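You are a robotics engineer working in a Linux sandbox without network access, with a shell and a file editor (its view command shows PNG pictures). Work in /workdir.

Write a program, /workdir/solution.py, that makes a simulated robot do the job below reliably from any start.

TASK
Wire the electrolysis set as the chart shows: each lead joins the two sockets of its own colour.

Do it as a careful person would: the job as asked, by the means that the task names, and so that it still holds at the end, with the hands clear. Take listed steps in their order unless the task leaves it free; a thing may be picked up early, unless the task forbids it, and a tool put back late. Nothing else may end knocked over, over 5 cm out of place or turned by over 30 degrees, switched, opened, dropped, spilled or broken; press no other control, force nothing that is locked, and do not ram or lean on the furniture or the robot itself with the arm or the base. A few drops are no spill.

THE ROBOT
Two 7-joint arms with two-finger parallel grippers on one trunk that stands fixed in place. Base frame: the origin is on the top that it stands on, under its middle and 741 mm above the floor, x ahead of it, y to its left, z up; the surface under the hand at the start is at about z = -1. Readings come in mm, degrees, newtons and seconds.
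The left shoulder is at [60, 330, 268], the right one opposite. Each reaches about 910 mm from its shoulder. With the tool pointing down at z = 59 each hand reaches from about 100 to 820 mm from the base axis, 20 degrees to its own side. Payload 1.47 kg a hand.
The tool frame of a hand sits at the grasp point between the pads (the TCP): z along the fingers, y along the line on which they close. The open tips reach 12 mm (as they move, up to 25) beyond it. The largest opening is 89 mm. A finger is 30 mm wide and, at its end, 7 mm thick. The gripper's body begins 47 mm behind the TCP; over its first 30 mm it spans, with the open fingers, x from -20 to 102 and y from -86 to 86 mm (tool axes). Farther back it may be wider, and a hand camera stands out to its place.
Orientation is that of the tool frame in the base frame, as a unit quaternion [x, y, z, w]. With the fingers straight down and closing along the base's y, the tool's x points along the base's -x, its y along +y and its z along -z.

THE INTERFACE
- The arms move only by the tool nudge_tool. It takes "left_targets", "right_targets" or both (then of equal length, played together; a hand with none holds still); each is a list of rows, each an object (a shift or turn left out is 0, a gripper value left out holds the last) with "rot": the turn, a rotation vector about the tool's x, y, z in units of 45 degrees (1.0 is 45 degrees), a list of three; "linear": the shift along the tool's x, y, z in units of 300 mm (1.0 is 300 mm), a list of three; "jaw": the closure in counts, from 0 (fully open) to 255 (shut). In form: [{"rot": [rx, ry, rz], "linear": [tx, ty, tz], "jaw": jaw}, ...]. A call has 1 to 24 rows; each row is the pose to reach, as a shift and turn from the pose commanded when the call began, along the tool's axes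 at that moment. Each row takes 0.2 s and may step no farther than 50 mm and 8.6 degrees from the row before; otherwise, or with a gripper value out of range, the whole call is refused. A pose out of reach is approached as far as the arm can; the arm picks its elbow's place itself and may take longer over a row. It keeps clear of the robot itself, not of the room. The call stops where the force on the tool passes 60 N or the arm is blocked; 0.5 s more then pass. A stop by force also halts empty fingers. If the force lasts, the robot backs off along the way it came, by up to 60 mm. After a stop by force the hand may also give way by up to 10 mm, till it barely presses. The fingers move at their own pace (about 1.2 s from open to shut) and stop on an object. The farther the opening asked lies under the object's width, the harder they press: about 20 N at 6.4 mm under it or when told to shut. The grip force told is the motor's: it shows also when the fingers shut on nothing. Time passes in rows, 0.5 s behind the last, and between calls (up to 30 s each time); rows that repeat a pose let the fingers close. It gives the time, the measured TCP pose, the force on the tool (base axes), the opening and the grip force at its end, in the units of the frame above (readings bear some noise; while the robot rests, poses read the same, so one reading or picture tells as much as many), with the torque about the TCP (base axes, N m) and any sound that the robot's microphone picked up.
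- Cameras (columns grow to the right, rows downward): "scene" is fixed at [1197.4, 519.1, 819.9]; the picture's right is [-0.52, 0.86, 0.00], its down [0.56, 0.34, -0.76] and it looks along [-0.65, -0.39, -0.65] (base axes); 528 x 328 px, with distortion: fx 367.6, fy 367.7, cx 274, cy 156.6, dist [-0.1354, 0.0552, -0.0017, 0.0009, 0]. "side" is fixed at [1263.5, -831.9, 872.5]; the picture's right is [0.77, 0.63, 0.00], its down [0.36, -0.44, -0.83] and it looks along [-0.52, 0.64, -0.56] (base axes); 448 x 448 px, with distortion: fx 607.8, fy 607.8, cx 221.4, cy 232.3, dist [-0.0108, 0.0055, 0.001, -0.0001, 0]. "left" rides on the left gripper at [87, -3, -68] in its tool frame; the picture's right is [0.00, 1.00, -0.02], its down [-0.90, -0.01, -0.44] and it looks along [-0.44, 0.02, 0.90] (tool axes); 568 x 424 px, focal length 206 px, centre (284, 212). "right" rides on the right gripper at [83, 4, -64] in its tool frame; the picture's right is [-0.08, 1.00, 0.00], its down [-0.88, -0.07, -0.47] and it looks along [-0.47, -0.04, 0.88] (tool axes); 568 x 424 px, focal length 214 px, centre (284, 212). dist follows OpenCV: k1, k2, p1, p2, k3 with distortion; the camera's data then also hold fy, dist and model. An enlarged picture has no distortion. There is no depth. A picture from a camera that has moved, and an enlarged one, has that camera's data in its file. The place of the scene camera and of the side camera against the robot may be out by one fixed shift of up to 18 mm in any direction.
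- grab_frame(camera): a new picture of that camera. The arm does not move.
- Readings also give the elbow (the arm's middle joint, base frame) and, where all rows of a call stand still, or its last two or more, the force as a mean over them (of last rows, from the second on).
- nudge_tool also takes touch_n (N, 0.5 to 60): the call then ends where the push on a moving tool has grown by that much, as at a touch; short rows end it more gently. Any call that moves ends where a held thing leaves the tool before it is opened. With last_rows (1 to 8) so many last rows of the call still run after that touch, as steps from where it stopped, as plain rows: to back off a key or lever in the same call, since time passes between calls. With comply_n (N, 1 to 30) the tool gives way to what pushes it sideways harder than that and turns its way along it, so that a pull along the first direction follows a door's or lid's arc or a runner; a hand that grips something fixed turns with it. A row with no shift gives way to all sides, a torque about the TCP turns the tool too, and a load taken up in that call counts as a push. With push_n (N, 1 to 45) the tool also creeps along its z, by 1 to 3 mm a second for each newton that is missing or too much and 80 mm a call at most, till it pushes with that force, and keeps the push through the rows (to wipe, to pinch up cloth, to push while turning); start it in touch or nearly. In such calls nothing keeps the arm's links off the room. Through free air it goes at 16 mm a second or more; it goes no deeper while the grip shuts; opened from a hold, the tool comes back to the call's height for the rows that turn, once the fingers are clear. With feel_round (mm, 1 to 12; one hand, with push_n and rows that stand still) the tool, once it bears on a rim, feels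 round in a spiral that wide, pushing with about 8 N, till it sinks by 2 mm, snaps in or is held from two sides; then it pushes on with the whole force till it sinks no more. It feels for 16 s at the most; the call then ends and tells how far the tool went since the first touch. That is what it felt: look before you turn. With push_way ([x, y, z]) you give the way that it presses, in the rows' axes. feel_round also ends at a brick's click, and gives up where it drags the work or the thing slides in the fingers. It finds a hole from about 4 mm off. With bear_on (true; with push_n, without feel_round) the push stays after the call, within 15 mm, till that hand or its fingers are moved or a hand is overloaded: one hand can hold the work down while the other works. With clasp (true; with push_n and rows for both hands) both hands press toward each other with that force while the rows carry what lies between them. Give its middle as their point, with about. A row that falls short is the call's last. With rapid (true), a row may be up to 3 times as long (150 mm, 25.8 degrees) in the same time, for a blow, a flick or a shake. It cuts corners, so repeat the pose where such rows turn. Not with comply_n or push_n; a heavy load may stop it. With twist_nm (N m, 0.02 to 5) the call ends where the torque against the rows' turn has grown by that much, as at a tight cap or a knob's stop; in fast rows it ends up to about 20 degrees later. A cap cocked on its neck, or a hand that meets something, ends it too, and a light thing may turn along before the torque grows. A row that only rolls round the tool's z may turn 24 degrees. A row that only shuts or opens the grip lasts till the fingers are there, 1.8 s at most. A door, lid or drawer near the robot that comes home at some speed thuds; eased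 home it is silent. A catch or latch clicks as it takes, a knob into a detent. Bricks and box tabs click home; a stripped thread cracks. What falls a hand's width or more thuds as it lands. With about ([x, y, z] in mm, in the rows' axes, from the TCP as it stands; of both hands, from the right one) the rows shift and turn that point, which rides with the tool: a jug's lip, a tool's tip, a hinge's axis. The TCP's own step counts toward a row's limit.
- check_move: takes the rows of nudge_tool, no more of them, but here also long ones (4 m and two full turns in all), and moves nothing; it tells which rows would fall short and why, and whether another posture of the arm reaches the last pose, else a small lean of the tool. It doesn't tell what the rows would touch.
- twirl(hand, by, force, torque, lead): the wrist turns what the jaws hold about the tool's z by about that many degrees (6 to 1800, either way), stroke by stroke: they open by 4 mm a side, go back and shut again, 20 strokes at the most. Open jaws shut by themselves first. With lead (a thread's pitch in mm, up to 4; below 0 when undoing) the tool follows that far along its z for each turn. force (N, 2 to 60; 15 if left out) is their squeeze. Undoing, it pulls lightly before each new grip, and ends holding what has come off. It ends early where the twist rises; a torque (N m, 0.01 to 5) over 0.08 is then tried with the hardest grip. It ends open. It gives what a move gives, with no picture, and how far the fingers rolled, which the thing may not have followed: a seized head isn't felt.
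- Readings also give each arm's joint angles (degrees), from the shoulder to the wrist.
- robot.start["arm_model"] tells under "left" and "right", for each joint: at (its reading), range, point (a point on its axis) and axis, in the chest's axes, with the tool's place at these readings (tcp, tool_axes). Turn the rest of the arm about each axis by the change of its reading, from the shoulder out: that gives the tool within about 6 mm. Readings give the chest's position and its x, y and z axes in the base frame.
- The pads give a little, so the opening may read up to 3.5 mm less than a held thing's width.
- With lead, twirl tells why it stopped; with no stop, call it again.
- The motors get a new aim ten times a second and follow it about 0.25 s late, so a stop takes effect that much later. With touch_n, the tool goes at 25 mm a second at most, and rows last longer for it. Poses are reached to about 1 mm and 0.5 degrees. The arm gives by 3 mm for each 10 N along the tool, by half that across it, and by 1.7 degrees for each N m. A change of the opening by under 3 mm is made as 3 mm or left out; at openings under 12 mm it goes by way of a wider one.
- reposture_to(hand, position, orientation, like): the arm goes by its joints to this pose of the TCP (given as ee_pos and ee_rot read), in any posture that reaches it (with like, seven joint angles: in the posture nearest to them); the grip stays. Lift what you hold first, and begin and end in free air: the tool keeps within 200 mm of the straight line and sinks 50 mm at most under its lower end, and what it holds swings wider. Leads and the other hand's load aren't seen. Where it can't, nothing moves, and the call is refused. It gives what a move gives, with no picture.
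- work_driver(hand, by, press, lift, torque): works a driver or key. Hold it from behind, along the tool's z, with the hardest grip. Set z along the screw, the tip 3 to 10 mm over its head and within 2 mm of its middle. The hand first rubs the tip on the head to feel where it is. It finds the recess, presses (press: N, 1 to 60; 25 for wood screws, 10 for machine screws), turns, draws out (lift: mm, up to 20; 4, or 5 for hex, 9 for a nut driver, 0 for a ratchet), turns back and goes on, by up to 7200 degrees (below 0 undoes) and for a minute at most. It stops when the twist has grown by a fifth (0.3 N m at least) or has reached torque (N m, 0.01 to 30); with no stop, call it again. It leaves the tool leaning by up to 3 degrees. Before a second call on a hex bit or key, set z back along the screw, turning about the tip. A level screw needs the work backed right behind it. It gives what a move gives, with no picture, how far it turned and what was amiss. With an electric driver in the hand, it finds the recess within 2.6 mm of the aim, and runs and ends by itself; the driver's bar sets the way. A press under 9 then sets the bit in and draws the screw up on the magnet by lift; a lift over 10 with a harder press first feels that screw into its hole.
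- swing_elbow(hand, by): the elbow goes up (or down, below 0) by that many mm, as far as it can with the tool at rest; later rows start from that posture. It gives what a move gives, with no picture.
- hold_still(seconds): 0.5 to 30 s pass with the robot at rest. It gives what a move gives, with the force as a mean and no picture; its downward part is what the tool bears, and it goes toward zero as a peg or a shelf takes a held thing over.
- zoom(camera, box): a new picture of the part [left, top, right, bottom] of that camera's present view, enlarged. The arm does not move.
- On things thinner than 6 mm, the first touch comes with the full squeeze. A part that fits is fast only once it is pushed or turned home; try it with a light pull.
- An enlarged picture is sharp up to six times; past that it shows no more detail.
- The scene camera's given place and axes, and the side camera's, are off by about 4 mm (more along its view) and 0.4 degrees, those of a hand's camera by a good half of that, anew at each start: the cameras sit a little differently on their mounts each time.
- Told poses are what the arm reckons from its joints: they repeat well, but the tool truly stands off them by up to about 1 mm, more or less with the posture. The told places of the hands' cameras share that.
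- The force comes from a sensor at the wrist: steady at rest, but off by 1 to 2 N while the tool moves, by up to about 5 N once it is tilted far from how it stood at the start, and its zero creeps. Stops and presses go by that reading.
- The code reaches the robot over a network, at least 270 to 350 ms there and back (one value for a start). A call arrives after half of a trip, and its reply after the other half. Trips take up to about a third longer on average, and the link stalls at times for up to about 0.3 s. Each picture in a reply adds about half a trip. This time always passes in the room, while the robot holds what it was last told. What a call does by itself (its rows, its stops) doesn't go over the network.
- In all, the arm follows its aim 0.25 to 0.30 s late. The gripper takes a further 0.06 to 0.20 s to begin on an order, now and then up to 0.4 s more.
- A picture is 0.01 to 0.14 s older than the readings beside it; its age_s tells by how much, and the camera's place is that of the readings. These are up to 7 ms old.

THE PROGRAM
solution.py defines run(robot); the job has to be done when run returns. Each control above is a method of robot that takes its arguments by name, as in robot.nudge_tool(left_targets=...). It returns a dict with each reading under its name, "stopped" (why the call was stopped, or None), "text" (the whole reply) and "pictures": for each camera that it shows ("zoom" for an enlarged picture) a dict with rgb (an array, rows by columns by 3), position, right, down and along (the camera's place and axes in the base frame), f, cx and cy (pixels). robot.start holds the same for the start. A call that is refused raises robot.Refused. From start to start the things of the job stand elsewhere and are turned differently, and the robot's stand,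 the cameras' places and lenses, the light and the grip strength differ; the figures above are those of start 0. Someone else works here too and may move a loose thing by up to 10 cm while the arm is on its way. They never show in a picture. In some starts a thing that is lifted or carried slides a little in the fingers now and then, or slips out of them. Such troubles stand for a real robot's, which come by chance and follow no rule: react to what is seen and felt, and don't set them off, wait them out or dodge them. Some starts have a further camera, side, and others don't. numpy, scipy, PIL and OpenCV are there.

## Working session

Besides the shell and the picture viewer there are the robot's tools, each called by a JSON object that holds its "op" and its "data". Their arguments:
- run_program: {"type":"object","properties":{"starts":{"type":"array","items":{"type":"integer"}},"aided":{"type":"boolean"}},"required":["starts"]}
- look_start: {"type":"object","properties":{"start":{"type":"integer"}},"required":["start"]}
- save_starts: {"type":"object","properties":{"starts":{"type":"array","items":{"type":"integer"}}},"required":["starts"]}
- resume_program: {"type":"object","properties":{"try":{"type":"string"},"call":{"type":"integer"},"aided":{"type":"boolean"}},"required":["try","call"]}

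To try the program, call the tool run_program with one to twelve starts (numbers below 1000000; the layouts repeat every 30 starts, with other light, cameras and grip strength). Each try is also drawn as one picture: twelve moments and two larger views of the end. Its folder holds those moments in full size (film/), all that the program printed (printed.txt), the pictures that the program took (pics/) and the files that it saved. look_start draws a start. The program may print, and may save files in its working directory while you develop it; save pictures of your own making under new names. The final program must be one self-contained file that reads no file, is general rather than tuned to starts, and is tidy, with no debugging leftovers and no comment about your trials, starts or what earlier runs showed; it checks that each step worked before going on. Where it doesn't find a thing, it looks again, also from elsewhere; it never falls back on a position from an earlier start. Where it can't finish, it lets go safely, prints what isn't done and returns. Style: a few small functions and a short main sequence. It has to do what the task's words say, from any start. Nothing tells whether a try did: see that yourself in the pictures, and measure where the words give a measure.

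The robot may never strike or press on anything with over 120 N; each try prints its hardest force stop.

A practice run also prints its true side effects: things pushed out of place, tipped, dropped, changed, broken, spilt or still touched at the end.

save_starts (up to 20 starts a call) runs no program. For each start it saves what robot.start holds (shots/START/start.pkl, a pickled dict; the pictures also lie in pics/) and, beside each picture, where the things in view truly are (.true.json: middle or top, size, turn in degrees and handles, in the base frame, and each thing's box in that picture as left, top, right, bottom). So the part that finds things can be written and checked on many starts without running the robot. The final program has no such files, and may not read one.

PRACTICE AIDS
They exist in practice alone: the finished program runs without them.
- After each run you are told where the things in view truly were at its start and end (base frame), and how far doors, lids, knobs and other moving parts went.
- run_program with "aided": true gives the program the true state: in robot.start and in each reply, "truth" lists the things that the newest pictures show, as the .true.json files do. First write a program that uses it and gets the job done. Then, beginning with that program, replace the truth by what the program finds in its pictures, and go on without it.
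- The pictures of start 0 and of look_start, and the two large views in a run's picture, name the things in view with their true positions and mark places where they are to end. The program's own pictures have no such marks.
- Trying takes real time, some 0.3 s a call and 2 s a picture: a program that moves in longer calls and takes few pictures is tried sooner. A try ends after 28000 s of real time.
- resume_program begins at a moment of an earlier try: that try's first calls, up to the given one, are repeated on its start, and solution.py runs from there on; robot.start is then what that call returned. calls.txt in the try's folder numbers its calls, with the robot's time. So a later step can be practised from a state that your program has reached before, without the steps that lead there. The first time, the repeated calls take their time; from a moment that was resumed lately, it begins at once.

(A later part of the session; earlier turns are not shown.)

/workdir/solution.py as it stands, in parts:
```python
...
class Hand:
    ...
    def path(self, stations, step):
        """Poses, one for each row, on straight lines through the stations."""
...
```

{"op": "run_program", "data": {"starts": [270,271,277,279,283,285,286,287,289,290,291,293]}}

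```text
start 270: the program ran to its end; ended at 846 s after 399 calls; force stops 0; side effects: none; picture: runs/059_start270/film.png
truly, at the start (base frame, mm): red lead middle [619.0, 371.0, 4.0]; red plug middle [682.0, 286.0, 6.0], turned -153.0 degrees; red plug middle [645.0, 269.0, 6.0], turned 22.0 degrees; yellow lead middle [618.0, -232.0, 2.0]; yellow plug middle [657.0, -344.0, 6.0], turned -36.0 degrees; yellow plug middle [571.0, -344.0, 6.0], turned -158.0 degrees; blue lead middle [487.0, -237.0, 3.0]; blue plug middle [537.0, -319.0, 6.0], turned -171.0 degrees; blue plug middle [445.0, -360.0, 6.0], turned -15.0 degrees; black lead middle [579.0, 361.0, 2.0]; black plug middle [594.0, 258.0, 6.0], turned -52.0 degrees; black plug middle [554.0, 260.0, 6.0], turned -54.0 degrees; hand electrode middle [423.0, 239.0, 46.0], turned 84.0 degrees; needle dock middle [434.0, 346.0, 68.0], turned 84.0 degrees; battery block middle [390.0, -88.0, 40.0], turned 84.0 degrees; foot switch middle [380.0, -194.0, 40.0], turned 84.0 degrees
truly, at the end (base frame, mm): red lead middle [554.0, 212.0, 20.0]; red plug middle [463.0, 95.0, 41.0], turned 91.0 degrees; red plug middle [492.0, 340.0, 41.0], turned -99.0 degrees; yellow lead middle [528.0, -81.0, 27.0]; yellow plug middle [428.0, -198.0, 42.0], turned 84.0 degrees; yellow plug middle [452.0, 49.0, 41.0], turned -125.0 degrees; blue lead middle [573.0, 182.0, 31.0]; blue plug middle [467.0, 141.0, 41.0], turned -94.0 degrees; blue plug middle [480.0, 234.0, 41.0], turned -96.0 degrees; black lead middle [551.0, -56.0, 18.0]; black plug middle [448.0, -95.0, 41.0], turned 101.0 degrees; black plug middle [458.0, 2.0, 41.0], turned -132.0 degrees; hand electrode middle [421.0, 239.0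, 46.0], turned 85.0 degrees; needle dock middle [433.0, 346.0, 68.0], turned 85.0 degrees; foot switch middle [377.0, -193.0, 40.0], turned 84.0 degrees; electrolysis unit middle [403.0, 77.0, 51.0], turned 85.0 degrees
All four leads are plugged in.

start 271: the program ran to its end; ended at 988 s after 455 calls; force stops 0; side effects: none; picture: runs/059_start271/film.png
truly, at the start (base frame, mm): red lead middle [627.0, 286.0, 4.0]; red plug middle [698.0, 193.0, 5.0], turned 24.0 degrees; red plug middle [605.0, 176.0, 5.0], turned 6.0 degrees; yellow lead middle [710.0, -252.0, 0.0]; yellow plug middle [673.0, -366.0, 5.0], turned -30.0 degrees; yellow plug middle [655.0, -341.0, 5.0], turned -15.0 degrees; blue lead middle [564.0, -286.0, 2.0]; blue plug middle [610.0, -382.0, 5.0], turned -161.0 degrees; blue plug middle [560.0, -391.0, 5.0], turned -11.0 degrees; black lead middle [603.0, 345.0, 1.0]; black plug middle [610.0, 241.0, 5.0], turned -22.0 degrees; black plug middle [571.0, 246.0, 5.0], turned -51.0 degrees; hand electrode middle [442.0, 177.0, 45.0], turned 90.0 degrees; needle dock middle [442.0, 286.0, 68.0], turned 90.0 degrees; wiring chart middle [222.0, 148.0, 124.0], turned 83.0 degrees; electrolysis unit middle [441.0, 10.0, 50.0], turned 90.0 degrees
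truly, at the end (base frame, mm): red lead middle [574.0, 161.0, 20.0]; red plug middle [496.0, 34.0, 41.0], turned 98.0 degrees; red plug middle [500.0, 285.0, 41.0], turned -93.0 degrees; yellow lead middle [573.0, -136.0, 19.0]; yellow plug middle [490.0, -265.0, 41.0], turned -95.0 degrees; yellow plug middle [488.0, -13.0, 41.0], turned -91.0 degrees; blue lead middle [593.0, 146.0, 30.0]; blue plug middle [496.0, 81.0, 41.0], turned 80.0 degrees; blue plug middle [497.0, 178.0, 41.0], turned -91.0 degrees; black lead middle [570.0, -106.0, 21.0]; black plug middle [498.0, -59.0, 41.0], turned -83.0 degrees; black plug middle [498.0, -159.0, 40.0], turned -75.0 degrees; foot switch middle [437.0, -265.0, 40.0], turned 90.0 degrees; hand electrode middle [438.0, 178.0, 45.0], turned 90.0 degrees; needle dock middle [441.0, 286.0, 68.0], turned 90.0 degrees; battery block middle [437.0, -158.0, 40.0], turned 89.0 degrees
Setback: a lead caught on something or slipped out of the fingers
Setback: the black plug sat badly in the fingers
All four leads are plugged in.

start 277: the program ran to its end; ended at 937 s after 443 calls; force stops 0; side effects: none; picture: runs/059_start277/film.png
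truly, at the start (base frame, mm): red lead middle [645.0, 254.0, -2.0]; red plug middle [611.0, 144.0, 1.0], turned 154.0 degrees; red plug middle [601.0, 176.0, 1.0], turned -9.0 degrees; yellow lead middle [627.0, -345.0, -1.0]; yellow plug middle [679.0, -453.0, 1.0], turned -171.0 degrees; yellow plug middle [606.0, -460.0, 1.0], turned -162.0 degrees; blue lead middle [561.0, -337.0, -2.0]; blue plug middle [530.0, -430.0, 1.0], turned 129.0 degrees; blue plug middle [469.0, -410.0, 1.0], turned -44.0 degrees; black lead middle [558.0, 216.0, -3.0]; black plug middle [574.0, 137.0, 1.0], turned -20.0 degrees; black plug middle [555.0, 99.0, 1.0], turned -129.0 degrees; battery block middle [385.0, -173.0, 36.0], turned 89.0 degrees; hand electrode middle [388.0, 154.0, 41.0], turned 89.0 degrees; electrolysis unit middle [386.0, -10.0, 46.0], turned 89.0 degrees; foot switch middle [384.0, -279.0, 36.0], turned 89.0 degrees
truly, at the end (base frame, mm): red lead middle [520.0, 137.0, 15.0]; red plug middle [442.0, 14.0, 37.0], turned 93.0 degrees; red plug middle [445.0, 260.0, 37.0], turned -93.0 degrees; yellow lead middle [524.0, -158.0, 22.0]; yellow plug middle [434.0, -279.0, 37.0], turned 90.0 degrees; yellow plug middle [433.0, -34.0, 37.0], turned 91.0 degrees; blue lead middle [545.0, 99.0, 17.0]; blue plug middle [442.0, 60.0, 37.0], turned 89.0 degrees; blue plug middle [447.0, 154.0, 37.0], turned 100.0 degrees; black lead middle [542.0, -130.0, 14.0]; black plug middle [446.0, -173.0, 36.0], turned 127.0 degrees; black plug middle [442.0, -81.0, 37.0], turned -96.0 degrees; foot switch middle [381.0, -278.0, 36.0], turned 89.0 degrees; needle dock middle [385.0, 261.0, 65.0], turned 90.0 degrees; hand electrode middle [387.0, 154.0, 41.0], turned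 90.0 degrees; battery block middle [382.0, -173.0, 36.0], turned 90.0 degrees
truly, parts that move: teal mailer front wall turns from 90 (shut) to 0 (open) degrees: -0 at the start, -0 to -0 on the way, -0 at the end; teal mailer left front ear turns from 90 (shut) to 0 (open) degrees: -0 at the start, -0 to -0 on the way, -0 at the end
Setback: the blue plug sat badly in the fingers
All four leads are plugged in.

start 279: the program ran to its end; ended at 997 s after 475 calls; force stops 0; side effects: none; picture: runs/059_start279/film.png
truly, at the start (base frame, mm): red lead middle [587.0, 200.0, -1.0]; red plug middle [639.0, 117.0, -1.0], turned -172.0 degrees; red plug middle [585.0, 101.0, -1.0], turned 22.0 degrees; yellow lead middle [548.0, -308.0, -3.0]; yellow plug middle [612.0, -417.0, -1.0], turned -155.0 degrees; yellow plug middle [550.0, -413.0, -1.0], turned -178.0 degrees; blue lead middle [486.0, -304.0, -4.0]; blue plug middle [522.0, -404.0, -1.0], turned -170.0 degrees; blue plug middle [481.0, -410.0, -1.0], turned 7.0 degrees; black lead middle [579.0, 323.0, -5.0]; black plug middle [576.0, 221.0, -1.0], turned 71.0 degrees; black plug middle [541.0, 223.0, -1.0], turned -158.0 degrees; electrolysis unit middle [402.0, 3.0, 44.0], turned 85.0 degrees; hand electrode middle [417.0, 170.0, 39.0], turned 85.0 degrees; foot switch middle [378.0, -272.0, 34.0], turned 85.0 degrees; battery block middle [388.0, -164.0, 33.0], turned 85.0 degrees
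truly, at the end (base frame, mm): red lead middle [543.0, 141.0, 14.0]; red plug middle [481.0, 273.0, 35.0], turned -98.0 degrees; red plug middle [455.0, 23.0, 35.0], turned -96.0 degrees; yellow lead middle [522.0, -155.0, 22.0]; yellow plug middle [427.0, -277.0, 35.0], turned 82.0 degrees; yellow plug middle [443.0, -23.0, 35.0], turned 86.0 degrees; blue lead middle [564.0, 109.0, 13.0]; blue plug middle [458.0, 69.0, 35.0], turned 92.0 degrees; blue plug middle [471.0, 167.0, 35.0], turned -96.0 degrees; black lead middle [545.0, -131.0, 13.0]; black plug middle [444.0, -170.0, 34.0], turned -97.0 degrees; black plug middle [449.0, -71.0, 35.0], turned 90.0 degrees; needle dock middle [422.0, 279.0, 62.0], turned 85.0 degrees; hand electrode middle [412.0, 172.0, 39.0], turned 85.0 degrees; foot switch middle [376.0, -272.0, 34.0], turned 85.0 degrees; battery block middle [382.0, -164.0, 33.0], turned 84.0 degrees
truly, parts that move: teal mailer front wall turns from 90 (shut) to 0 (open) degrees: 0 at the start, 0 to 0 on the way, 0 at the end; teal mailer left front ear turns from 90 (shut) to 0 (open) degrees: -0 at the start, -0 to -0 on the way, -0 at the end
Setback: the blue plug sat badly in the fingers
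All four leads are plugged in.

start 283: the program ran to its end; ended at 897 s after 436 calls; force stops 0; side effects: none; picture: runs/059_start283/film.png
truly, at the start (base frame, mm): red lead middle [613.0, 106.0, -5.0]; red plug middle [570.0, 35.0, -2.0], turned 10.0 degrees; red plug middle [586.0, 2.0, -3.0], turned -52.0 degrees; yellow lead middle [657.0, -415.0, -7.0]; yellow plug middle [678.0, -546.0, -3.0], turned -47.0 degrees; yellow plug middle [628.0, -500.0, -3.0], turned 14.0 degrees; blue lead middle [544.0, -435.0, -4.0]; blue plug middle [500.0, -536.0, -3.0], turned -22.0 degrees; blue plug middle [527.0, -523.0, -3.0], turned -16.0 degrees; black lead middle [586.0, 176.0, -6.0]; black plug middle [655.0, 93.0, -3.0], turned -180.0 degrees; black plug middle [608.0, 76.0, -3.0], turned 170.0 degrees; battery block middle [393.0, -246.0, 30.0], turned 88.0 degrees; foot switch middle [389.0, -348.0, 31.0], turned 88.0 degrees; electrolysis unit middle [400.0, -89.0, 41.0], turned 88.0 degrees; hand electrode middle [406.0, 68.0, 36.0], turned 88.0 degrees
truly, at the end (base frame, mm): red lead middle [538.0, 47.0, 10.0]; red plug middle [453.0, -68.0, 32.0], turned 130.0 degrees; red plug middle [465.0, 168.0, 32.0], turned -96.0 degrees; yellow lead middle [532.0, -232.0, 17.0]; yellow plug middle [438.0, -349.0, 32.0], turned 88.0 degrees; yellow plug middle [444.0, -112.0, 32.0], turned -93.0 degrees; blue lead middle [557.0, 27.0, 21.0]; blue plug middle [454.0, -23.0, 32.0], turned -91.0 degrees; blue plug middle [462.0, 67.0, 32.0], turned -93.0 degrees; black lead middle [551.0, -204.0, 9.0]; black plug middle [452.0, -249.0, 31.0], turned 114.0 degrees; black plug middle [453.0, -157.0, 32.0], turned -102.0 degrees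; battery block middle [393.0, -246.0, 30.0], turned 87.0 degrees; needle dock middle [408.0, 171.0, 58.0], turned 88.0 degrees; foot switch middle [389.0, -347.0, 31.0], turned 87.0 degrees; hand electrode middle [404.0, 69.0, 36.0], turned 88.0 degrees
Setback: the red plug could not be gripped
All four leads are plugged in.

start 285: the program ran to its end; ended at 906 s after 424 calls; force stops 0; side effects: none; picture: runs/059_start285/film.png
truly, at the start (base frame, mm): red lead middle [641.0, 235.0, -4.0]; red plug middle [637.0, 137.0, -1.0], turned 157.0 degrees; red plug middle [561.0, 142.0, 0.0], turned -35.0 degrees; yellow lead middle [691.0, -319.0, -12.0]; yellow plug middle [663.0, -439.0, 0.0], turned 160.0 degrees; yellow plug middle [618.0, -398.0, -1.0], turned 152.0 degrees; blue lead middle [551.0, -313.0, -3.0]; blue plug middle [576.0, -416.0, -1.0], turned 179.0 degrees; blue plug middle [505.0, -418.0, 0.0], turned -15.0 degrees; black lead middle [542.0, 264.0, -4.0]; black plug middle [536.0, 148.0, 0.0], turned -165.0 degrees; black plug middle [520.0, 180.0, 0.0], turned -1.0 degrees; hand electrode middle [381.0, 122.0, 40.0], turned 94.0 degrees; needle dock middle [374.0, 228.0, 63.0], turned 94.0 degrees; battery block middle [403.0, -204.0, 34.0], turned 94.0 degrees; wiring chart middle [198.0, -46.0, 125.0], turned 89.0 degrees
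truly, at the end (base frame, mm): red lead middle [515.0, 115.0, 14.0]; red plug middle [445.0, -13.0, 36.0], turned 98.0 degrees; red plug middle [430.0, 230.0, 36.0], turned -90.0 degrees; yellow lead middle [536.0, -177.0, 21.0]; yellow plug middle [454.0, -308.0, 36.0], turned 96.0 degrees; yellow plug middle [441.0, -61.0, 36.0], turned 94.0 degrees; blue lead middle [536.0, 96.0, 26.0]; blue plug middle [441.0, 33.0, 36.0], turned -84.0 degrees; blue plug middle [435.0, 125.0, 36.0], turned -87.0 degrees; black lead middle [556.0, -149.0, 12.0]; black plug middle [460.0, -201.0, 36.0], turned -88.0 degrees; black plug middle [455.0, -107.0, 35.0], turned 116.0 degrees; foot switch middle [403.0, -311.0, 35.0], turned 93.0 degrees; battery block middle [398.0, -205.0, 34.0], turned 93.0 degrees; needle dock middle [370.0, 227.0, 63.0], turned 93.0 degrees; hand electrode middle [376.0, 121.0, 40.0], turned 94.0 degrees
truly, parts that move: teal mailer front wall turns from 90 (shut) to 0 (open) degrees: -0 at the start, -0 to -0 on the way, -0 at the end; teal mailer left front ear turns from 90 (shut) to 0 (open) degrees: -0 at the start, -0 to -0 on the way, -0 at the end; teal mailer right front ear turns from 90 (shut) to 0 (open) degrees: -0 at the start, -0 to -0 on the way, -0 at the end
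All four leads are plugged in.

start 286: the program ran to its end; ended at 962 s after 451 calls; force stops 0; side effects: none; picture: runs/059_start286/film.png
truly, at the start (base frame, mm): red lead middle [588.0, 257.0, -3.0]; red plug middle [602.0, 154.0, -1.0], turned -177.0 degrees; red plug middle [562.0, 153.0, -1.0], turned -18.0 degrees; yellow lead middle [620.0, -293.0, -5.0]; yellow plug middle [661.0, -412.0, -1.0], turned -86.0 degrees; yellow plug middle [613.0, -395.0, -1.0], turned -163.0 degrees; blue lead middle [598.0, -331.0, 0.0]; blue plug middle [563.0, -433.0, -1.0], turned -174.0 degrees; blue plug middle [527.0, -397.0, -1.0], turned 136.0 degrees; black lead middle [569.0, 347.0, -5.0]; black plug middle [594.0, 241.0, -1.0], turned -8.0 degrees; black plug middle [513.0, 251.0, -1.0], turned -172.0 degrees; hand electrode middle [427.0, 155.0, 39.0], turned 86.0 degrees; needle dock middle [434.0, 257.0, 62.0], turned 86.0 degrees; electrolysis unit middle [416.0, -1.0, 44.0], turned 86.0 degrees; battery block middle [404.0, -157.0, 33.0], turned 86.0 degrees
truly, at the end (base frame, mm): red lead middle [561.0, 127.0, 13.0]; red plug middle [468.0, 17.0, 35.0], turned 89.0 degrees; red plug middle [491.0, 251.0, 35.0], turned -101.0 degrees; yellow lead middle [544.0, -149.0, 18.0]; yellow plug middle [447.0, -262.0, 35.0], turned 84.0 degrees; yellow plug middle [457.0, -29.0, 35.0], turned -105.0 degrees; blue lead middle [569.0, 118.0, 27.0]; blue plug middle [472.0, 63.0, 35.0], turned 83.0 degrees; blue plug middle [481.0, 151.0, 35.0], turned -95.0 degrees; black lead middle [560.0, -125.0, 11.0]; black plug middle [461.0, -164.0, 35.0], turned -177.0 degrees; black plug middle [463.0, -75.0, 34.0], turned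 -145.0 degrees; needle dock middle [432.0, 256.0, 62.0], turned 86.0 degrees; hand electrode middle [422.0, 156.0, 39.0], turned 86.0 degrees; foot switch middle [396.0, -259.0, 34.0], turned 86.0 degrees; battery block middle [401.0, -159.0, 33.0], turned 86.0 degrees
Setback: the black plug sat badly in the fingers
All four leads are plugged in.

start 287: the program ran to its end; ended at 1037 s after 465 calls; force stops 0; side effects: none; picture: runs/059_start287/film.png
truly, at the start (base frame, mm): red lead middle [626.0, 229.0, -5.0]; red plug middle [693.0, 137.0, -2.0], turned -152.0 degrees; red plug middle [608.0, 117.0, -2.0], turned 7.0 degrees; yellow lead middle [783.0, -253.0, -12.0]; yellow plug middle [754.0, -353.0, 0.0], turned 159.0 degrees; yellow plug middle [710.0, -348.0, -2.0], turned 151.0 degrees; blue lead middle [566.0, -291.0, -5.0]; blue plug middle [624.0, -381.0, -2.0], turned -154.0 degrees; blue plug middle [586.0, -397.0, -2.0], turned -157.0 degrees; black lead middle [597.0, 346.0, -5.0]; black plug middle [665.0, 256.0, -2.0], turned -159.0 degrees; black plug middle [530.0, 238.0, -2.0], turned -26.0 degrees; wiring chart middle [232.0, 1.0, 123.0], turned 84.0 degrees; battery block middle [490.0, -175.0, 35.0], turned 98.0 degrees; electrolysis unit middle [466.0, -10.0, 44.0], turned 99.0 degrees; hand electrode middle [440.0, 154.0, 38.0], turned 99.0 degrees
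truly, at the end (base frame, mm): red lead middle [563.0, 150.0, 13.0]; red plug middle [504.0, 16.0, 33.0], turned 101.0 degrees; red plug middle [471.0, 265.0, 33.0], turned -85.0 degrees; yellow lead middle [602.0, -142.0, 19.0]; yellow plug middle [504.0, -30.0, 33.0], turned 97.0 degrees; yellow plug middle [534.0, -278.0, 33.0], turned 99.0 degrees; blue lead middle [542.0, 158.0, 22.0]; blue plug middle [498.0, 61.0, 33.0], turned -80.0 degrees; blue plug middle [487.0, 160.0, 33.0], turned -81.0 degrees; black lead middle [550.0, -61.0, 40.0]; black plug middle [525.0, -160.0, 33.0], turned 107.0 degrees; black plug middle [519.0, -73.0, 34.0], turned 152.0 degrees; foot switch middle [485.0, -285.0, 32.0], turned 98.0 degrees; battery block middle [467.0, -176.0, 32.0], turned 104.0 degrees; needle dock middle [414.0, 258.0, 59.0], turned 98.0 degrees; hand electrode middle [429.0, 152.0, 37.0], turned 98.0 degrees
truly, parts that move: teal mailer left front ear turns from 90 (shut) to 0 (open) degrees: -0 at the start, -0 to -0 on the way, -0 at the end
All four leads are plugged in.

start 289: the program ran to its end; ended at 887 s after 430 calls; force stops 0; side effects: none; picture: runs/059_start289/film.png
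truly, at the start (base frame, mm): red lead middle [635.0, 181.0, -5.0]; red plug middle [622.0, 67.0, -2.0], turned 172.0 degrees; red plug middle [558.0, 107.0, -2.0], turned -46.0 degrees; yellow lead middle [658.0, -319.0, -6.0]; yellow plug middle [656.0, -436.0, -2.0], turned 165.0 degrees; yellow plug middle [597.0, -415.0, -2.0], turned -71.0 degrees; blue lead middle [561.0, -336.0, -5.0]; blue plug middle [537.0, -439.0, -2.0], turned 157.0 degrees; blue plug middle [500.0, -422.0, -2.0], turned -25.0 degrees; black lead middle [641.0, 211.0, -4.0]; black plug middle [543.0, 149.0, -2.0], turned -43.0 degrees; black plug middle [552.0, 194.0, -2.0], turned -62.0 degrees; battery block middle [390.0, -188.0, 31.0], turned 92.0 degrees; hand electrode middle [377.0, 136.0, 37.0], turned 92.0 degrees; electrolysis unit middle [383.0, -26.0, 42.0], turned 92.0 degrees; foot switch middle [395.0, -293.0, 32.0], turned 92.0 degrees
truly, at the end (base frame, mm): red lead middle [511.0, 126.0, 12.0]; red plug middle [436.0, 0.0, 33.0], turned 97.0 degrees; red plug middle [430.0, 243.0, 33.0], turned -90.0 degrees; yellow lead middle [525.0, -162.0, 19.0]; yellow plug middle [442.0, -291.0, 33.0], turned 95.0 degrees; yellow plug middle [430.0, -46.0, 33.0], turned 97.0 degrees; blue lead middle [522.0, 92.0, 14.0]; blue plug middle [433.0, 46.0, 33.0], turned 89.0 degrees; blue plug middle [434.0, 140.0, 33.0], turned 90.0 degrees; black lead middle [544.0, -138.0, 11.0]; black plug middle [447.0, -187.0, 32.0], turned -90.0 degrees; black plug middle [443.0, -91.0, 33.0], turned -97.0 degrees; foot switch middle [391.0, -293.0, 32.0], turned 92.0 degrees; needle dock middle [372.0, 241.0, 60.0], turned 92.0 degrees; battery block middle [386.0, -189.0, 31.0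], turned 92.0 degrees; hand electrode middle [376.0, 137.0, 37.0], turned 93.0 degrees
All four leads are plugged in.

start 290: the program ran to its end; ended at 932 s after 431 calls; force stops 0; side effects: none; picture: runs/059_start290/film.png
truly, at the start (base frame, mm): red lead middle [612.0, 150.0, -5.0]; red plug middle [672.0, 64.0, -3.0], turned -152.0 degrees; red plug middle [636.0, 46.0, -3.0], turned 22.0 degrees; yellow lead middle [564.0, -410.0, -5.0]; yellow plug middle [540.0, -514.0, -3.0], turned -35.0 degrees; yellow plug middle [487.0, -507.0, -3.0], turned -34.0 degrees; blue lead middle [633.0, -359.0, -6.0]; blue plug middle [621.0, -474.0, -3.0], turned 155.0 degrees; blue plug middle [557.0, -431.0, -3.0], turned -26.0 degrees; black lead middle [568.0, 149.0, -6.0]; black plug middle [545.0, 92.0, -3.0], turned -17.0 degrees; black plug middle [554.0, 21.0, -3.0], turned -22.0 degrees; foot switch middle [448.0, -351.0, 32.0], turned 93.0 degrees; battery block middle [442.0, -248.0, 31.0], turned 93.0 degrees; hand electrode middle [424.0, 70.0, 37.0], turned 93.0 degrees; needle dock middle [419.0, 174.0, 59.0], turned 93.0 degrees
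truly, at the end (base frame, mm): red lead middle [556.0, 58.0, 12.0]; red plug middle [472.0, 177.0, 32.0], turned 90.0 degrees; red plug middle [481.0, -67.0, 32.0], turned 67.0 degrees; yellow lead middle [578.0, -225.0, 16.0]; yellow plug middle [476.0, -114.0, 32.0], turned -87.0 degrees; yellow plug middle [500.0, -349.0, 33.0], turned -89.0 degrees; blue lead middle [577.0, 40.0, 23.0]; blue plug middle [480.0, -21.0, 32.0], turned 90.0 degrees; blue plug middle [482.0, 73.0, 32.0], turned -88.0 degrees; black lead middle [591.0, -203.0, 10.0]; black plug middle [500.0, -246.0, 32.0], turned 101.0 degrees; black plug middle [487.0, -159.0, 32.0], turned -121.0 degrees; battery block middle [439.0, -249.0, 31.0], turned 92.0 degrees; foot switch middle [449.0, -351.0, 32.0], turned 92.0 degrees; needle dock middle [414.0, 174.0, 59.0], turned 93.0 degrees; hand electrode middle [424.0, 70.0, 37.0], turned 93.0 degrees
truly, parts that move: teal mailer front wall turns from 90 (shut) to 0 (open) degrees: -0 at the start, -0 to -0 on the way, -0 at the end
All four leads are plugged in.

start 291: the program ran to its end; ended at 832 s after 398 calls; force stops 0; side effects: none; picture: runs/059_start291/film.png
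truly, at the start (base frame, mm): red lead middle [640.0, 121.0, 2.0]; red plug middle [704.0, 58.0, 5.0], turned -125.0 degrees; red plug middle [675.0, 6.0, 5.0], turned 25.0 degrees; yellow lead middle [671.0, -344.0, 1.0]; yellow plug middle [693.0, -453.0, 5.0], turned -8.0 degrees; yellow plug middle [644.0, -462.0, 5.0], turned -7.0 degrees; blue lead middle [578.0, -386.0, 2.0]; blue plug middle [591.0, -498.0, 5.0], turned -178.0 degrees; blue plug middle [569.0, -481.0, 5.0], turned 5.0 degrees; black lead middle [581.0, 238.0, 1.0]; black plug middle [594.0, 126.0, 5.0], turned -144.0 degrees; black plug middle [570.0, 146.0, 5.0], turned 13.0 degrees; battery block middle [419.0, -224.0, 40.0], turned 84.0 degrees; foot switch middle [408.0, -328.0, 40.0], turned 84.0 degrees; hand electrode middle [452.0, 98.0, 46.0], turned 84.0 degrees; needle dock middle [462.0, 202.0, 69.0], turned 84.0 degrees
truly, at the end (base frame, mm): red lead middle [587.0, 67.0, 19.0]; red plug middle [495.0, -44.0, 41.0], turned 90.0 degrees; red plug middle [522.0, 196.0, 41.0], turned -98.0 degrees; yellow lead middle [562.0, -219.0, 27.0]; yellow plug middle [460.0, -334.0, 41.0], turned 87.0 degrees; yellow plug middle [482.0, -91.0, 41.0], turned -101.0 degrees; blue lead middle [604.0, 45.0, 31.0]; blue plug middle [499.0, 3.0, 41.0], turned -95.0 degrees; blue plug middle [510.0, 93.0, 41.0], turned -96.0 degrees; black lead middle [583.0, -197.0, 19.0]; black plug middle [480.0, -230.0, 41.0], turned -103.0 degrees; black plug middle [488.0, -139.0, 41.0], turned -104.0 degrees; needle dock middle [461.0, 202.0, 69.0], turned 84.0 degrees; battery block middle [418.0, -224.0, 40.0], turned 84.0 degrees; foot switch middle [407.0, -328.0, 40.0], turned 84.0 degrees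; hand electrode middle [449.0, 99.0, 46.0], turned 85.0 degrees
truly, parts that move: teal mailer left front ear turns from 90 (shut) to 0 (open) degrees: -0 at the start, -0 to -0 on the way, -0 at the end; teal mailer front wall turns from 90 (shut) to 0 (open) degrees: 0 at the start, 0 to 0 on the way, 0 at the end; teal mailer right front ear turns from 90 (shut) to 0 (open) degrees: -0 at the start, -0 to -0 on the way, -0 at the end
All four leads are plugged in.

start 293: the program ran to its end; ended at 894 s after 431 calls; force stops 0; side effects: none; picture: runs/059_start293/film.png
truly, at the start (base frame, mm): red lead middle [565.0, 265.0, 2.0]; red plug middle [537.0, 160.0, 3.0], turned 154.0 degrees; red plug middle [502.0, 180.0, 3.0], turned -30.0 degrees; yellow lead middle [590.0, -226.0, 0.0]; yellow plug middle [643.0, -339.0, 3.0], turned -47.0 degrees; yellow plug middle [583.0, -337.0, 3.0], turned -159.0 degrees; blue lead middle [531.0, -210.0, 0.0]; blue plug middle [536.0, -313.0, 3.0], turned -179.0 degrees; blue plug middle [504.0, -314.0, 3.0], turned -10.0 degrees; black lead middle [645.0, 302.0, -1.0]; black plug middle [624.0, 186.0, 3.0], turned 176.0 degrees; black plug middle [593.0, 227.0, 3.0], turned 169.0 degrees; electrolysis unit middle [370.0, 67.0, 49.0], turned 87.0 degrees; hand electrode middle [378.0, 226.0, 44.0], turned 87.0 degrees; wiring chart middle [168.0, 57.0, 120.0], turned 93.0 degrees; electrolysis board middle [376.0, 67.0, 0.0], turned 87.0 degrees
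truly, at the end (base frame, mm): red lead middle [514.0, 209.0, 18.0]; red plug middle [424.0, 92.0, 40.0], turned 92.0 degrees; red plug middle [440.0, 327.0, 40.0], turned -97.0 degrees; yellow lead middle [503.0, -77.0, 24.0]; yellow plug middle [409.0, -197.0, 40.0], turned 92.0 degrees; yellow plug middle [415.0, 44.0, 40.0], turned 90.0 degrees; blue lead middle [526.0, 185.0, 31.0]; blue plug middle [424.0, 140.0, 40.0], turned 89.0 degrees; blue plug middle [434.0, 224.0, 40.0], turned -93.0 degrees; black lead middle [523.0, -56.0, 15.0]; black plug middle [424.0, -96.0, 39.0], turned 98.0 degrees; black plug middle [425.0, -5.0, 40.0], turned 95.0 degrees; hand electrode middle [373.0, 227.0, 44.0], turned 88.0 degrees; needle dock middle [378.0, 330.0, 68.0], turned 87.0 degrees; foot switch middle [354.0, -195.0, 39.0], turned 87.0 degrees; electrolysis unit middle [362.0, 68.0, 49.0], turned 89.0 degrees
All four leads are plugged in.
```

{"op": "run_program", "data": {"starts": [294,295,296,297,298,299]}}

```text
start 294: the program ran to its end; ended at 924 s after 466 calls; force stops 0; side effects: none; picture: runs/060_start294/film.png
truly, at the start (base frame, mm): red lead middle [612.0, 216.0, 1.0]; red plug middle [575.0, 115.0, 4.0], turned 147.0 degrees; red plug middle [559.0, 133.0, 4.0], turned -19.0 degrees; yellow lead middle [700.0, -259.0, 0.0]; yellow plug middle [724.0, -367.0, 4.0], turned -167.0 degrees; yellow plug middle [673.0, -372.0, 4.0], turned 167.0 degrees; blue lead middle [523.0, -296.0, 1.0]; blue plug middle [578.0, -389.0, 4.0], turned -154.0 degrees; blue plug middle [519.0, -404.0, 4.0], turned 16.0 degrees; black lead middle [567.0, 314.0, 0.0]; black plug middle [565.0, 210.0, 4.0], turned -146.0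 degrees; black plug middle [526.0, 218.0, 4.0], turned -54.0 degrees; battery block middle [406.0, -142.0, 38.0], turned 92.0 degrees; foot switch middle [409.0, -244.0, 38.0], turned 92.0 degrees; electrolysis unit middle [401.0, 16.0, 49.0], turned 92.0 degrees; wiring chart middle [218.0, -2.0, 124.0], turned 90.0 degrees
truly, at the end (base frame, mm): red lead middle [532.0, 165.0, 18.0]; red plug middle [456.0, 42.0, 39.0], turned 95.0 degrees; red plug middle [449.0, 279.0, 39.0], turned -91.0 degrees; yellow lead middle [545.0, -119.0, 24.0]; yellow plug middle [458.0, -243.0, 39.0], turned 91.0 degrees; yellow plug middle [449.0, -5.0, 39.0], turned 94.0 degrees; blue lead middle [541.0, 130.0, 22.0]; blue plug middle [454.0, 88.0, 39.0], turned 91.0 degrees; blue plug middle [453.0, 177.0, 39.0], turned 92.0 degrees; black lead middle [562.0, -91.0, 17.0]; black plug middle [466.0, -140.0, 39.0], turned 105.0 degrees; black plug middle [461.0, -51.0, 39.0], turned -115.0 degrees; foot switch middle [407.0, -244.0, 38.0], turned 91.0 degrees; hand electrode middle [394.0, 175.0, 44.0], turned 92.0 degrees; needle dock middle [390.0, 277.0, 67.0], turned 92.0 degrees; battery block middle [405.0, -142.0, 38.0], turned 91.0 degrees
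Setback: the blue plug sat badly in the fingers
All four leads are plugged in.

start 295: the program ran to its end; ended at 995 s after 494 calls; force stops 0; side effects: none; picture: runs/060_start295/film.png
truly, at the start (base frame, mm): red lead middle [483.0, 264.0, -4.0]; red plug middle [561.0, 193.0, -1.0], turned -136.0 degrees; red plug middle [530.0, 167.0, -1.0], turned 39.0 degrees; yellow lead middle [601.0, -242.0, -1.0]; yellow plug middle [666.0, -347.0, -1.0], turned -128.0 degrees; yellow plug middle [665.0, -306.0, -1.0], turned 99.0 degrees; blue lead middle [559.0, -232.0, -4.0]; blue plug middle [583.0, -314.0, -1.0], turned 158.0 degrees; blue plug middle [543.0, -350.0, -1.0], turned -16.0 degrees; black lead middle [486.0, 338.0, -4.0]; black plug middle [513.0, 237.0, -1.0], turned 11.0 degrees; black plug middle [473.0, 233.0, 3.0], turned -96.0 degrees; hand electrode middle [351.0, 234.0, 39.0], turned 95.0 degrees; electrolysis unit middle [366.0, 70.0, 44.0], turned 95.0 degrees; battery block middle [382.0, -94.0, 33.0], turned 95.0 degrees; foot switch middle [392.0, -200.0, 34.0], turned 95.0 degrees
truly, at the end (base frame, mm): red lead middle [484.0, 230.0, 13.0]; red plug middle [414.0, 100.0, 35.0], turned 99.0 degrees; red plug middle [399.0, 346.0, 35.0], turned -87.0 degrees; yellow lead middle [493.0, -67.0, 29.0]; yellow plug middle [438.0, -196.0, 35.0], turned 97.0 degrees; yellow plug middle [411.0, 53.0, 35.0], turned -84.0 degrees; blue lead middle [507.0, 211.0, 20.0]; blue plug middle [408.0, 146.0, 35.0], turned -83.0 degrees; blue plug middle [407.0, 239.0, 35.0], turned -87.0 degrees; black lead middle [530.0, -36.0, 10.0]; black plug middle [439.0, -93.0, 34.0], turned 118.0 degrees; black plug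 middle [427.0, 8.0, 35.0], turned -89.0 degrees; foot switch middle [386.0, -201.0, 34.0], turned 95.0 degrees; hand electrode middle [348.0, 233.0, 39.0], turned 96.0 degrees; needle dock middle [340.0, 340.0, 62.0], turned 96.0 degrees; electrolysis unit middle [357.0, 70.0, 44.0], turned 96.0 degrees
Setback: the yellow plug could not be gripped
Setback: the yellow plug sat badly in the fingers
All four leads are plugged in.

start 296: the program ran to its end; ended at 988 s after 497 calls; force stops 0; side effects: none; picture: runs/060_start296/film.png
truly, at the start (base frame, mm): red lead middle [545.0, 254.0, -1.0]; red plug middle [602.0, 167.0, 2.0], turned -154.0 degrees; red plug middle [566.0, 147.0, 2.0], turned 25.0 degrees; yellow lead middle [664.0, -238.0, -1.0]; yellow plug middle [676.0, -345.0, 2.0], turned -17.0 degrees; yellow plug middle [580.0, -340.0, 2.0], turned -34.0 degrees; blue lead middle [473.0, -264.0, -1.0]; blue plug middle [530.0, -355.0, 2.0], turned -157.0 degrees; blue plug middle [488.0, -371.0, 2.0], turned 12.0 degrees; black lead middle [552.0, 305.0, 0.0]; black plug middle [606.0, 216.0, 2.0], turned -175.0 degrees; black plug middle [502.0, 192.0, 2.0], turned 163.0 degrees; hand electrode middle [381.0, 184.0, 43.0], turned 95.0 degrees; wiring chart middle [198.0, 63.0, 128.0], turned 93.0 degrees; battery block middle [404.0, -149.0, 39.0], turned 95.0 degrees; needle dock middle [372.0, 293.0, 65.0], turned 95.0 degrees
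truly, at the end (base frame, mm): red lead middle [504.0, 173.0, 16.0]; red plug middle [438.0, 42.0, 37.0], turned 96.0 degrees; red plug middle [420.0, 294.0, 37.0], turned -92.0 degrees; yellow lead middle [527.0, -123.0, 23.0]; yellow plug middle [447.0, -254.0, 37.0], turned -90.0 degrees; yellow plug middle [432.0, -5.0, 38.0], turned -88.0 degrees; blue lead middle [527.0, 151.0, 17.0]; blue plug middle [435.0, 88.0, 38.0], turned -87.0 degrees; blue plug middle [432.0, 187.0, 37.0], turned -88.0 degrees; black lead middle [544.0, -92.0, 15.0]; black plug middle [447.0, -147.0, 37.0], turned 104.0 degrees; black plug middle [444.0, -50.0, 37.0], turned 99.0 degrees; foot switch middle [396.0, -258.0, 37.0], turned 94.0 degrees; hand electrode middle [372.0, 183.0, 42.0], turned 93.0 degrees; needle dock middle [361.0, 291.0, 65.0], turned 93.0 degrees; battery block middle [386.0, -151.0, 36.0], turned 93.0 degrees
truly, parts that move: teal mailer front wall turns from 90 (shut) to 0 (open) degrees: 0 at the start, 0 to 0 on the way, 0 at the end; teal mailer left front ear turns from 90 (shut) to 0 (open) degrees: -0 at the start, -0 to -0 on the way, -0 at the end; teal mailer left wall top turns from 90 (shut) to 0 (open) degrees: 0 at the start, 0 to 0 on the way, 0 at the end
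Setback: a lead caught on something or slipped out of the fingers
All four leads are plugged in.

start 297: the program ran to its end; ended at 1010 s after 470 calls; force stops 0; side effects: none; picture: runs/060_start297/film.png
truly, at the start (base frame, mm): red lead middle [621.0, 362.0, 3.0]; red plug middle [689.0, 278.0, 5.0], turned -162.0 degrees; red plug middle [650.0, 263.0, 5.0], turned 22.0 degrees; yellow lead middle [623.0, -244.0, 2.0]; yellow plug middle [660.0, -362.0, 5.0], turned -17.0 degrees; yellow plug middle [603.0, -348.0, 5.0], turned -1.0 degrees; blue lead middle [502.0, -208.0, 3.0]; blue plug middle [560.0, -291.0, 5.0], turned -120.0 degrees; blue plug middle [525.0, -311.0, 5.0], turned 25.0 degrees; black lead middle [655.0, 304.0, 3.0]; black plug middle [644.0, 205.0, 8.0], turned 128.0 degrees; black plug middle [612.0, 217.0, 5.0], turned -179.0 degrees; needle dock middle [454.0, 329.0, 66.0], turned 83.0 degrees; hand electrode middle [441.0, 224.0, 44.0], turned 83.0 degrees; battery block middle [400.0, -101.0, 39.0], turned 83.0 degrees; electrolysis unit middle [421.0, 61.0, 49.0], turned 83.0 degrees
truly, at the end (base frame, mm): red lead middle [549.0, 192.0, 26.0]; red plug middle [507.0, 320.0, 40.0], turned -102.0 degrees; red plug middle [474.0, 78.0, 40.0], turned -101.0 degrees; yellow lead middle [534.0, -98.0, 22.0]; yellow plug middle [435.0, -213.0, 40.0], turned -87.0 degrees; yellow plug middle [461.0, 33.0, 40.0], turned -98.0 degrees; blue lead middle [584.0, 167.0, 31.0]; blue plug middle [479.0, 122.0, 40.0], turned 81.0 degrees; blue plug middle [496.0, 216.0, 40.0], turned -99.0 degrees; black lead middle [551.0, -84.0, 14.0]; black plug middle [457.0, -109.0, 40.0], turned 89.0 degrees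; black plug middle [467.0, -13.0, 40.0], turned 159.0 degrees; hand electrode middle [438.0, 223.0, 44.0], turned 83.0 degrees; needle dock middle [450.0, 328.0, 66.0], turned 82.0 degrees; foot switch middle [386.0, -207.0, 39.0], turned 82.0 degrees; electrolysis unit middle [414.0, 62.0, 49.0], turned 83.0 degrees
Setback: the red plug sat badly in the fingers
Setback: the red plug sat badly in the fingers
All four leads are plugged in.

start 298: the program ran to its end; ended at 829 s after 396 calls; force stops 0; side effects: none; picture: runs/060_start298/film.png
truly, at the start (base frame, mm): red lead middle [632.0, 259.0, 0.0]; red plug middle [609.0, 155.0, 2.0], turned -22.0 degrees; red plug middle [572.0, 169.0, 2.0], turned -22.0 degrees; yellow lead middle [602.0, -209.0, 2.0]; yellow plug middle [687.0, -251.0, 2.0], turned -164.0 degrees; yellow plug middle [620.0, -350.0, 2.0], turned -175.0 degrees; blue lead middle [577.0, -246.0, 0.0]; blue plug middle [564.0, -357.0, 2.0], turned 19.0 degrees; blue plug middle [584.0, -330.0, 2.0], turned -151.0 degrees; black lead middle [664.0, 328.0, -1.0]; black plug middle [662.0, 204.0, 2.0], turned 171.0 degrees; black plug middle [563.0, 280.0, 2.0], turned 153.0 degrees; hand electrode middle [418.0, 223.0, 42.0], turned 91.0 degrees; battery block middle [422.0, -111.0, 36.0], turned 91.0 degrees; needle dock middle [417.0, 331.0, 65.0], turned 91.0 degrees; foot switch middle [424.0, -219.0, 37.0], turned 91.0 degrees
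truly, at the end (base frame, mm): red lead middle [551.0, 208.0, 15.0]; red plug middle [478.0, 80.0, 38.0], turned -91.0 degrees; red plug middle [475.0, 332.0, 38.0], turned -92.0 degrees; yellow lead middle [560.0, -90.0, 25.0]; yellow plug middle [475.0, -219.0, 38.0], turned 90.0 degrees; yellow plug middle [471.0, 33.0, 38.0], turned -91.0 degrees; blue lead middle [568.0, 157.0, 19.0]; blue plug middle [476.0, 224.0, 38.0], turned 93.0 degrees; blue plug middle [478.0, 126.0, 38.0], turned -89.0 degrees; black lead middle [581.0, -56.0, 16.0]; black plug middle [483.0, -111.0, 38.0], turned 95.0 degrees; black plug middle [481.0, -13.0, 38.0], turned -109.0 degrees; hand electrode middle [417.0, 223.0, 42.0], turned 91.0 degrees; foot switch middle [422.0, -220.0, 37.0], turned 91.0 degrees; needle dock middle [416.0, 331.0, 65.0], turned 91.0 degrees; electrolysis unit middle [419.0, 56.0, 47.0], turned 91.0 degrees
All four leads are plugged in.

start 299: the program ran to its end; ended at 846 s after 400 calls; force stops 0; side effects: none; picture: runs/060_start299/film.png
truly, at the start (base frame, mm): red lead middle [763.0, 264.0, -25.0]; red plug middle [684.0, 184.0, 2.0], turned 135.0 degrees; red plug middle [672.0, 244.0, 2.0], turned 126.0 degrees; yellow lead middle [658.0, -245.0, -3.0]; yellow plug middle [641.0, -348.0, 1.0], turned 144.0 degrees; yellow plug middle [565.0, -337.0, 1.0], turned 149.0 degrees; blue lead middle [515.0, -186.0, -2.0]; blue plug middle [561.0, -275.0, 1.0], turned -169.0 degrees; blue plug middle [520.0, -300.0, 1.0], turned 14.0 degrees; black lead middle [566.0, 391.0, -3.0]; black plug middle [585.0, 288.0, 1.0], turned -118.0 degrees; black plug middle [545.0, 288.0, 1.0], turned -57.0 degrees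; hand electrode middle [402.0, 255.0, 41.0], turned 86.0 degrees; foot switch middle [371.0, -155.0, 36.0], turned 86.0 degrees; electrolysis unit middle [390.0, 100.0, 46.0], turned 86.0 degrees; battery block middle [379.0, -55.0, 36.0], turned 86.0 degrees
truly, at the end (base frame, mm): red lead middle [541.0, 228.0, 15.0]; red plug middle [450.0, 118.0, 37.0], turned 86.0 degrees; red plug middle [469.0, 351.0, 37.0], turned -98.0 degrees; yellow lead middle [522.0, -49.0, 21.0]; yellow plug middle [420.0, -160.0, 37.0], turned 85.0 degrees; yellow plug middle [437.0, 72.0, 37.0], turned 89.0 degrees; blue lead middle [546.0, 194.0, 18.0]; blue plug middle [453.0, 165.0, 37.0], turned -94.0 degrees; blue plug middle [460.0, 250.0, 37.0], turned -92.0 degrees; black lead middle [540.0, -24.0, 14.0]; black plug middle [440.0, -60.0, 37.0], turned 98.0 degrees; black plug middle [443.0, 24.0, 37.0], turned 128.0 degrees; hand electrode middle [401.0, 255.0, 41.0], turned 86.0 degrees; needle dock middle [408.0, 355.0, 64.0], turned 86.0 degrees; electrolysis unit middle [387.0, 100.0, 46.0], turned 85.0 degrees; foot switch middle [368.0, -156.0, 36.0], turned 85.0 degrees
All four leads are plugged in.
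```

```bash
cd /workdir && cmp solution.py final_v16.py && echo same; python3 - <<'EOF'
import glob,cv2,numpy as np
fs=sorted(glob.glob('runs/059_*/film.png'))+sorted(glob.glob('runs/06[0-9]_*/film.png'))
T=[]
for f in fs:
    im=cv2.imread(f); t=im[600:1000,640:1280].copy()
    import os
    ps=sorted(glob.glob(os.path.dirname(f)+'/film/*'))
    im=cv2.imread(ps[-1]); 
    if not T: print(ps, im.shape)
    h,w=im.shape[:2]
    t=cv2.resize(im[int(h*.25):int(h*.95),int(w*.2):],(520,290))
    cv2.putText(t,f.split('start')[1].split('/')[0],(5,22),0,0.8,(0,0,255),2); T.append(t)
while len(T)%3: T.append(T[0]*0)
cv2.imwrite('v/ends_059.png',np.vstack([np.hstack(T[i:i+3]) for i in range(0,len(T),3)]))
EOF
```

```text
same
['runs/059_start270/film/00_0s.png', 'runs/059_start270/film/01_28s.png', 'runs/059_start270/film/02_68s.png', 'runs/059_start270/film/03_106s.png', 'runs/059_start270/film/04_153s.png', 'runs/059_start270/film/05_190s.png', 'runs/059_start270/film/06_271s.png', 'runs/059_start270/film/07_337s.png', 'runs/059_start270/film/08_474s.png', 'runs/059_start270/film/09_606s.png', 'runs/059_start270/film/10_787s.png', 'runs/059_start270/film/11_846s.png'] (400, 640, 3)
```

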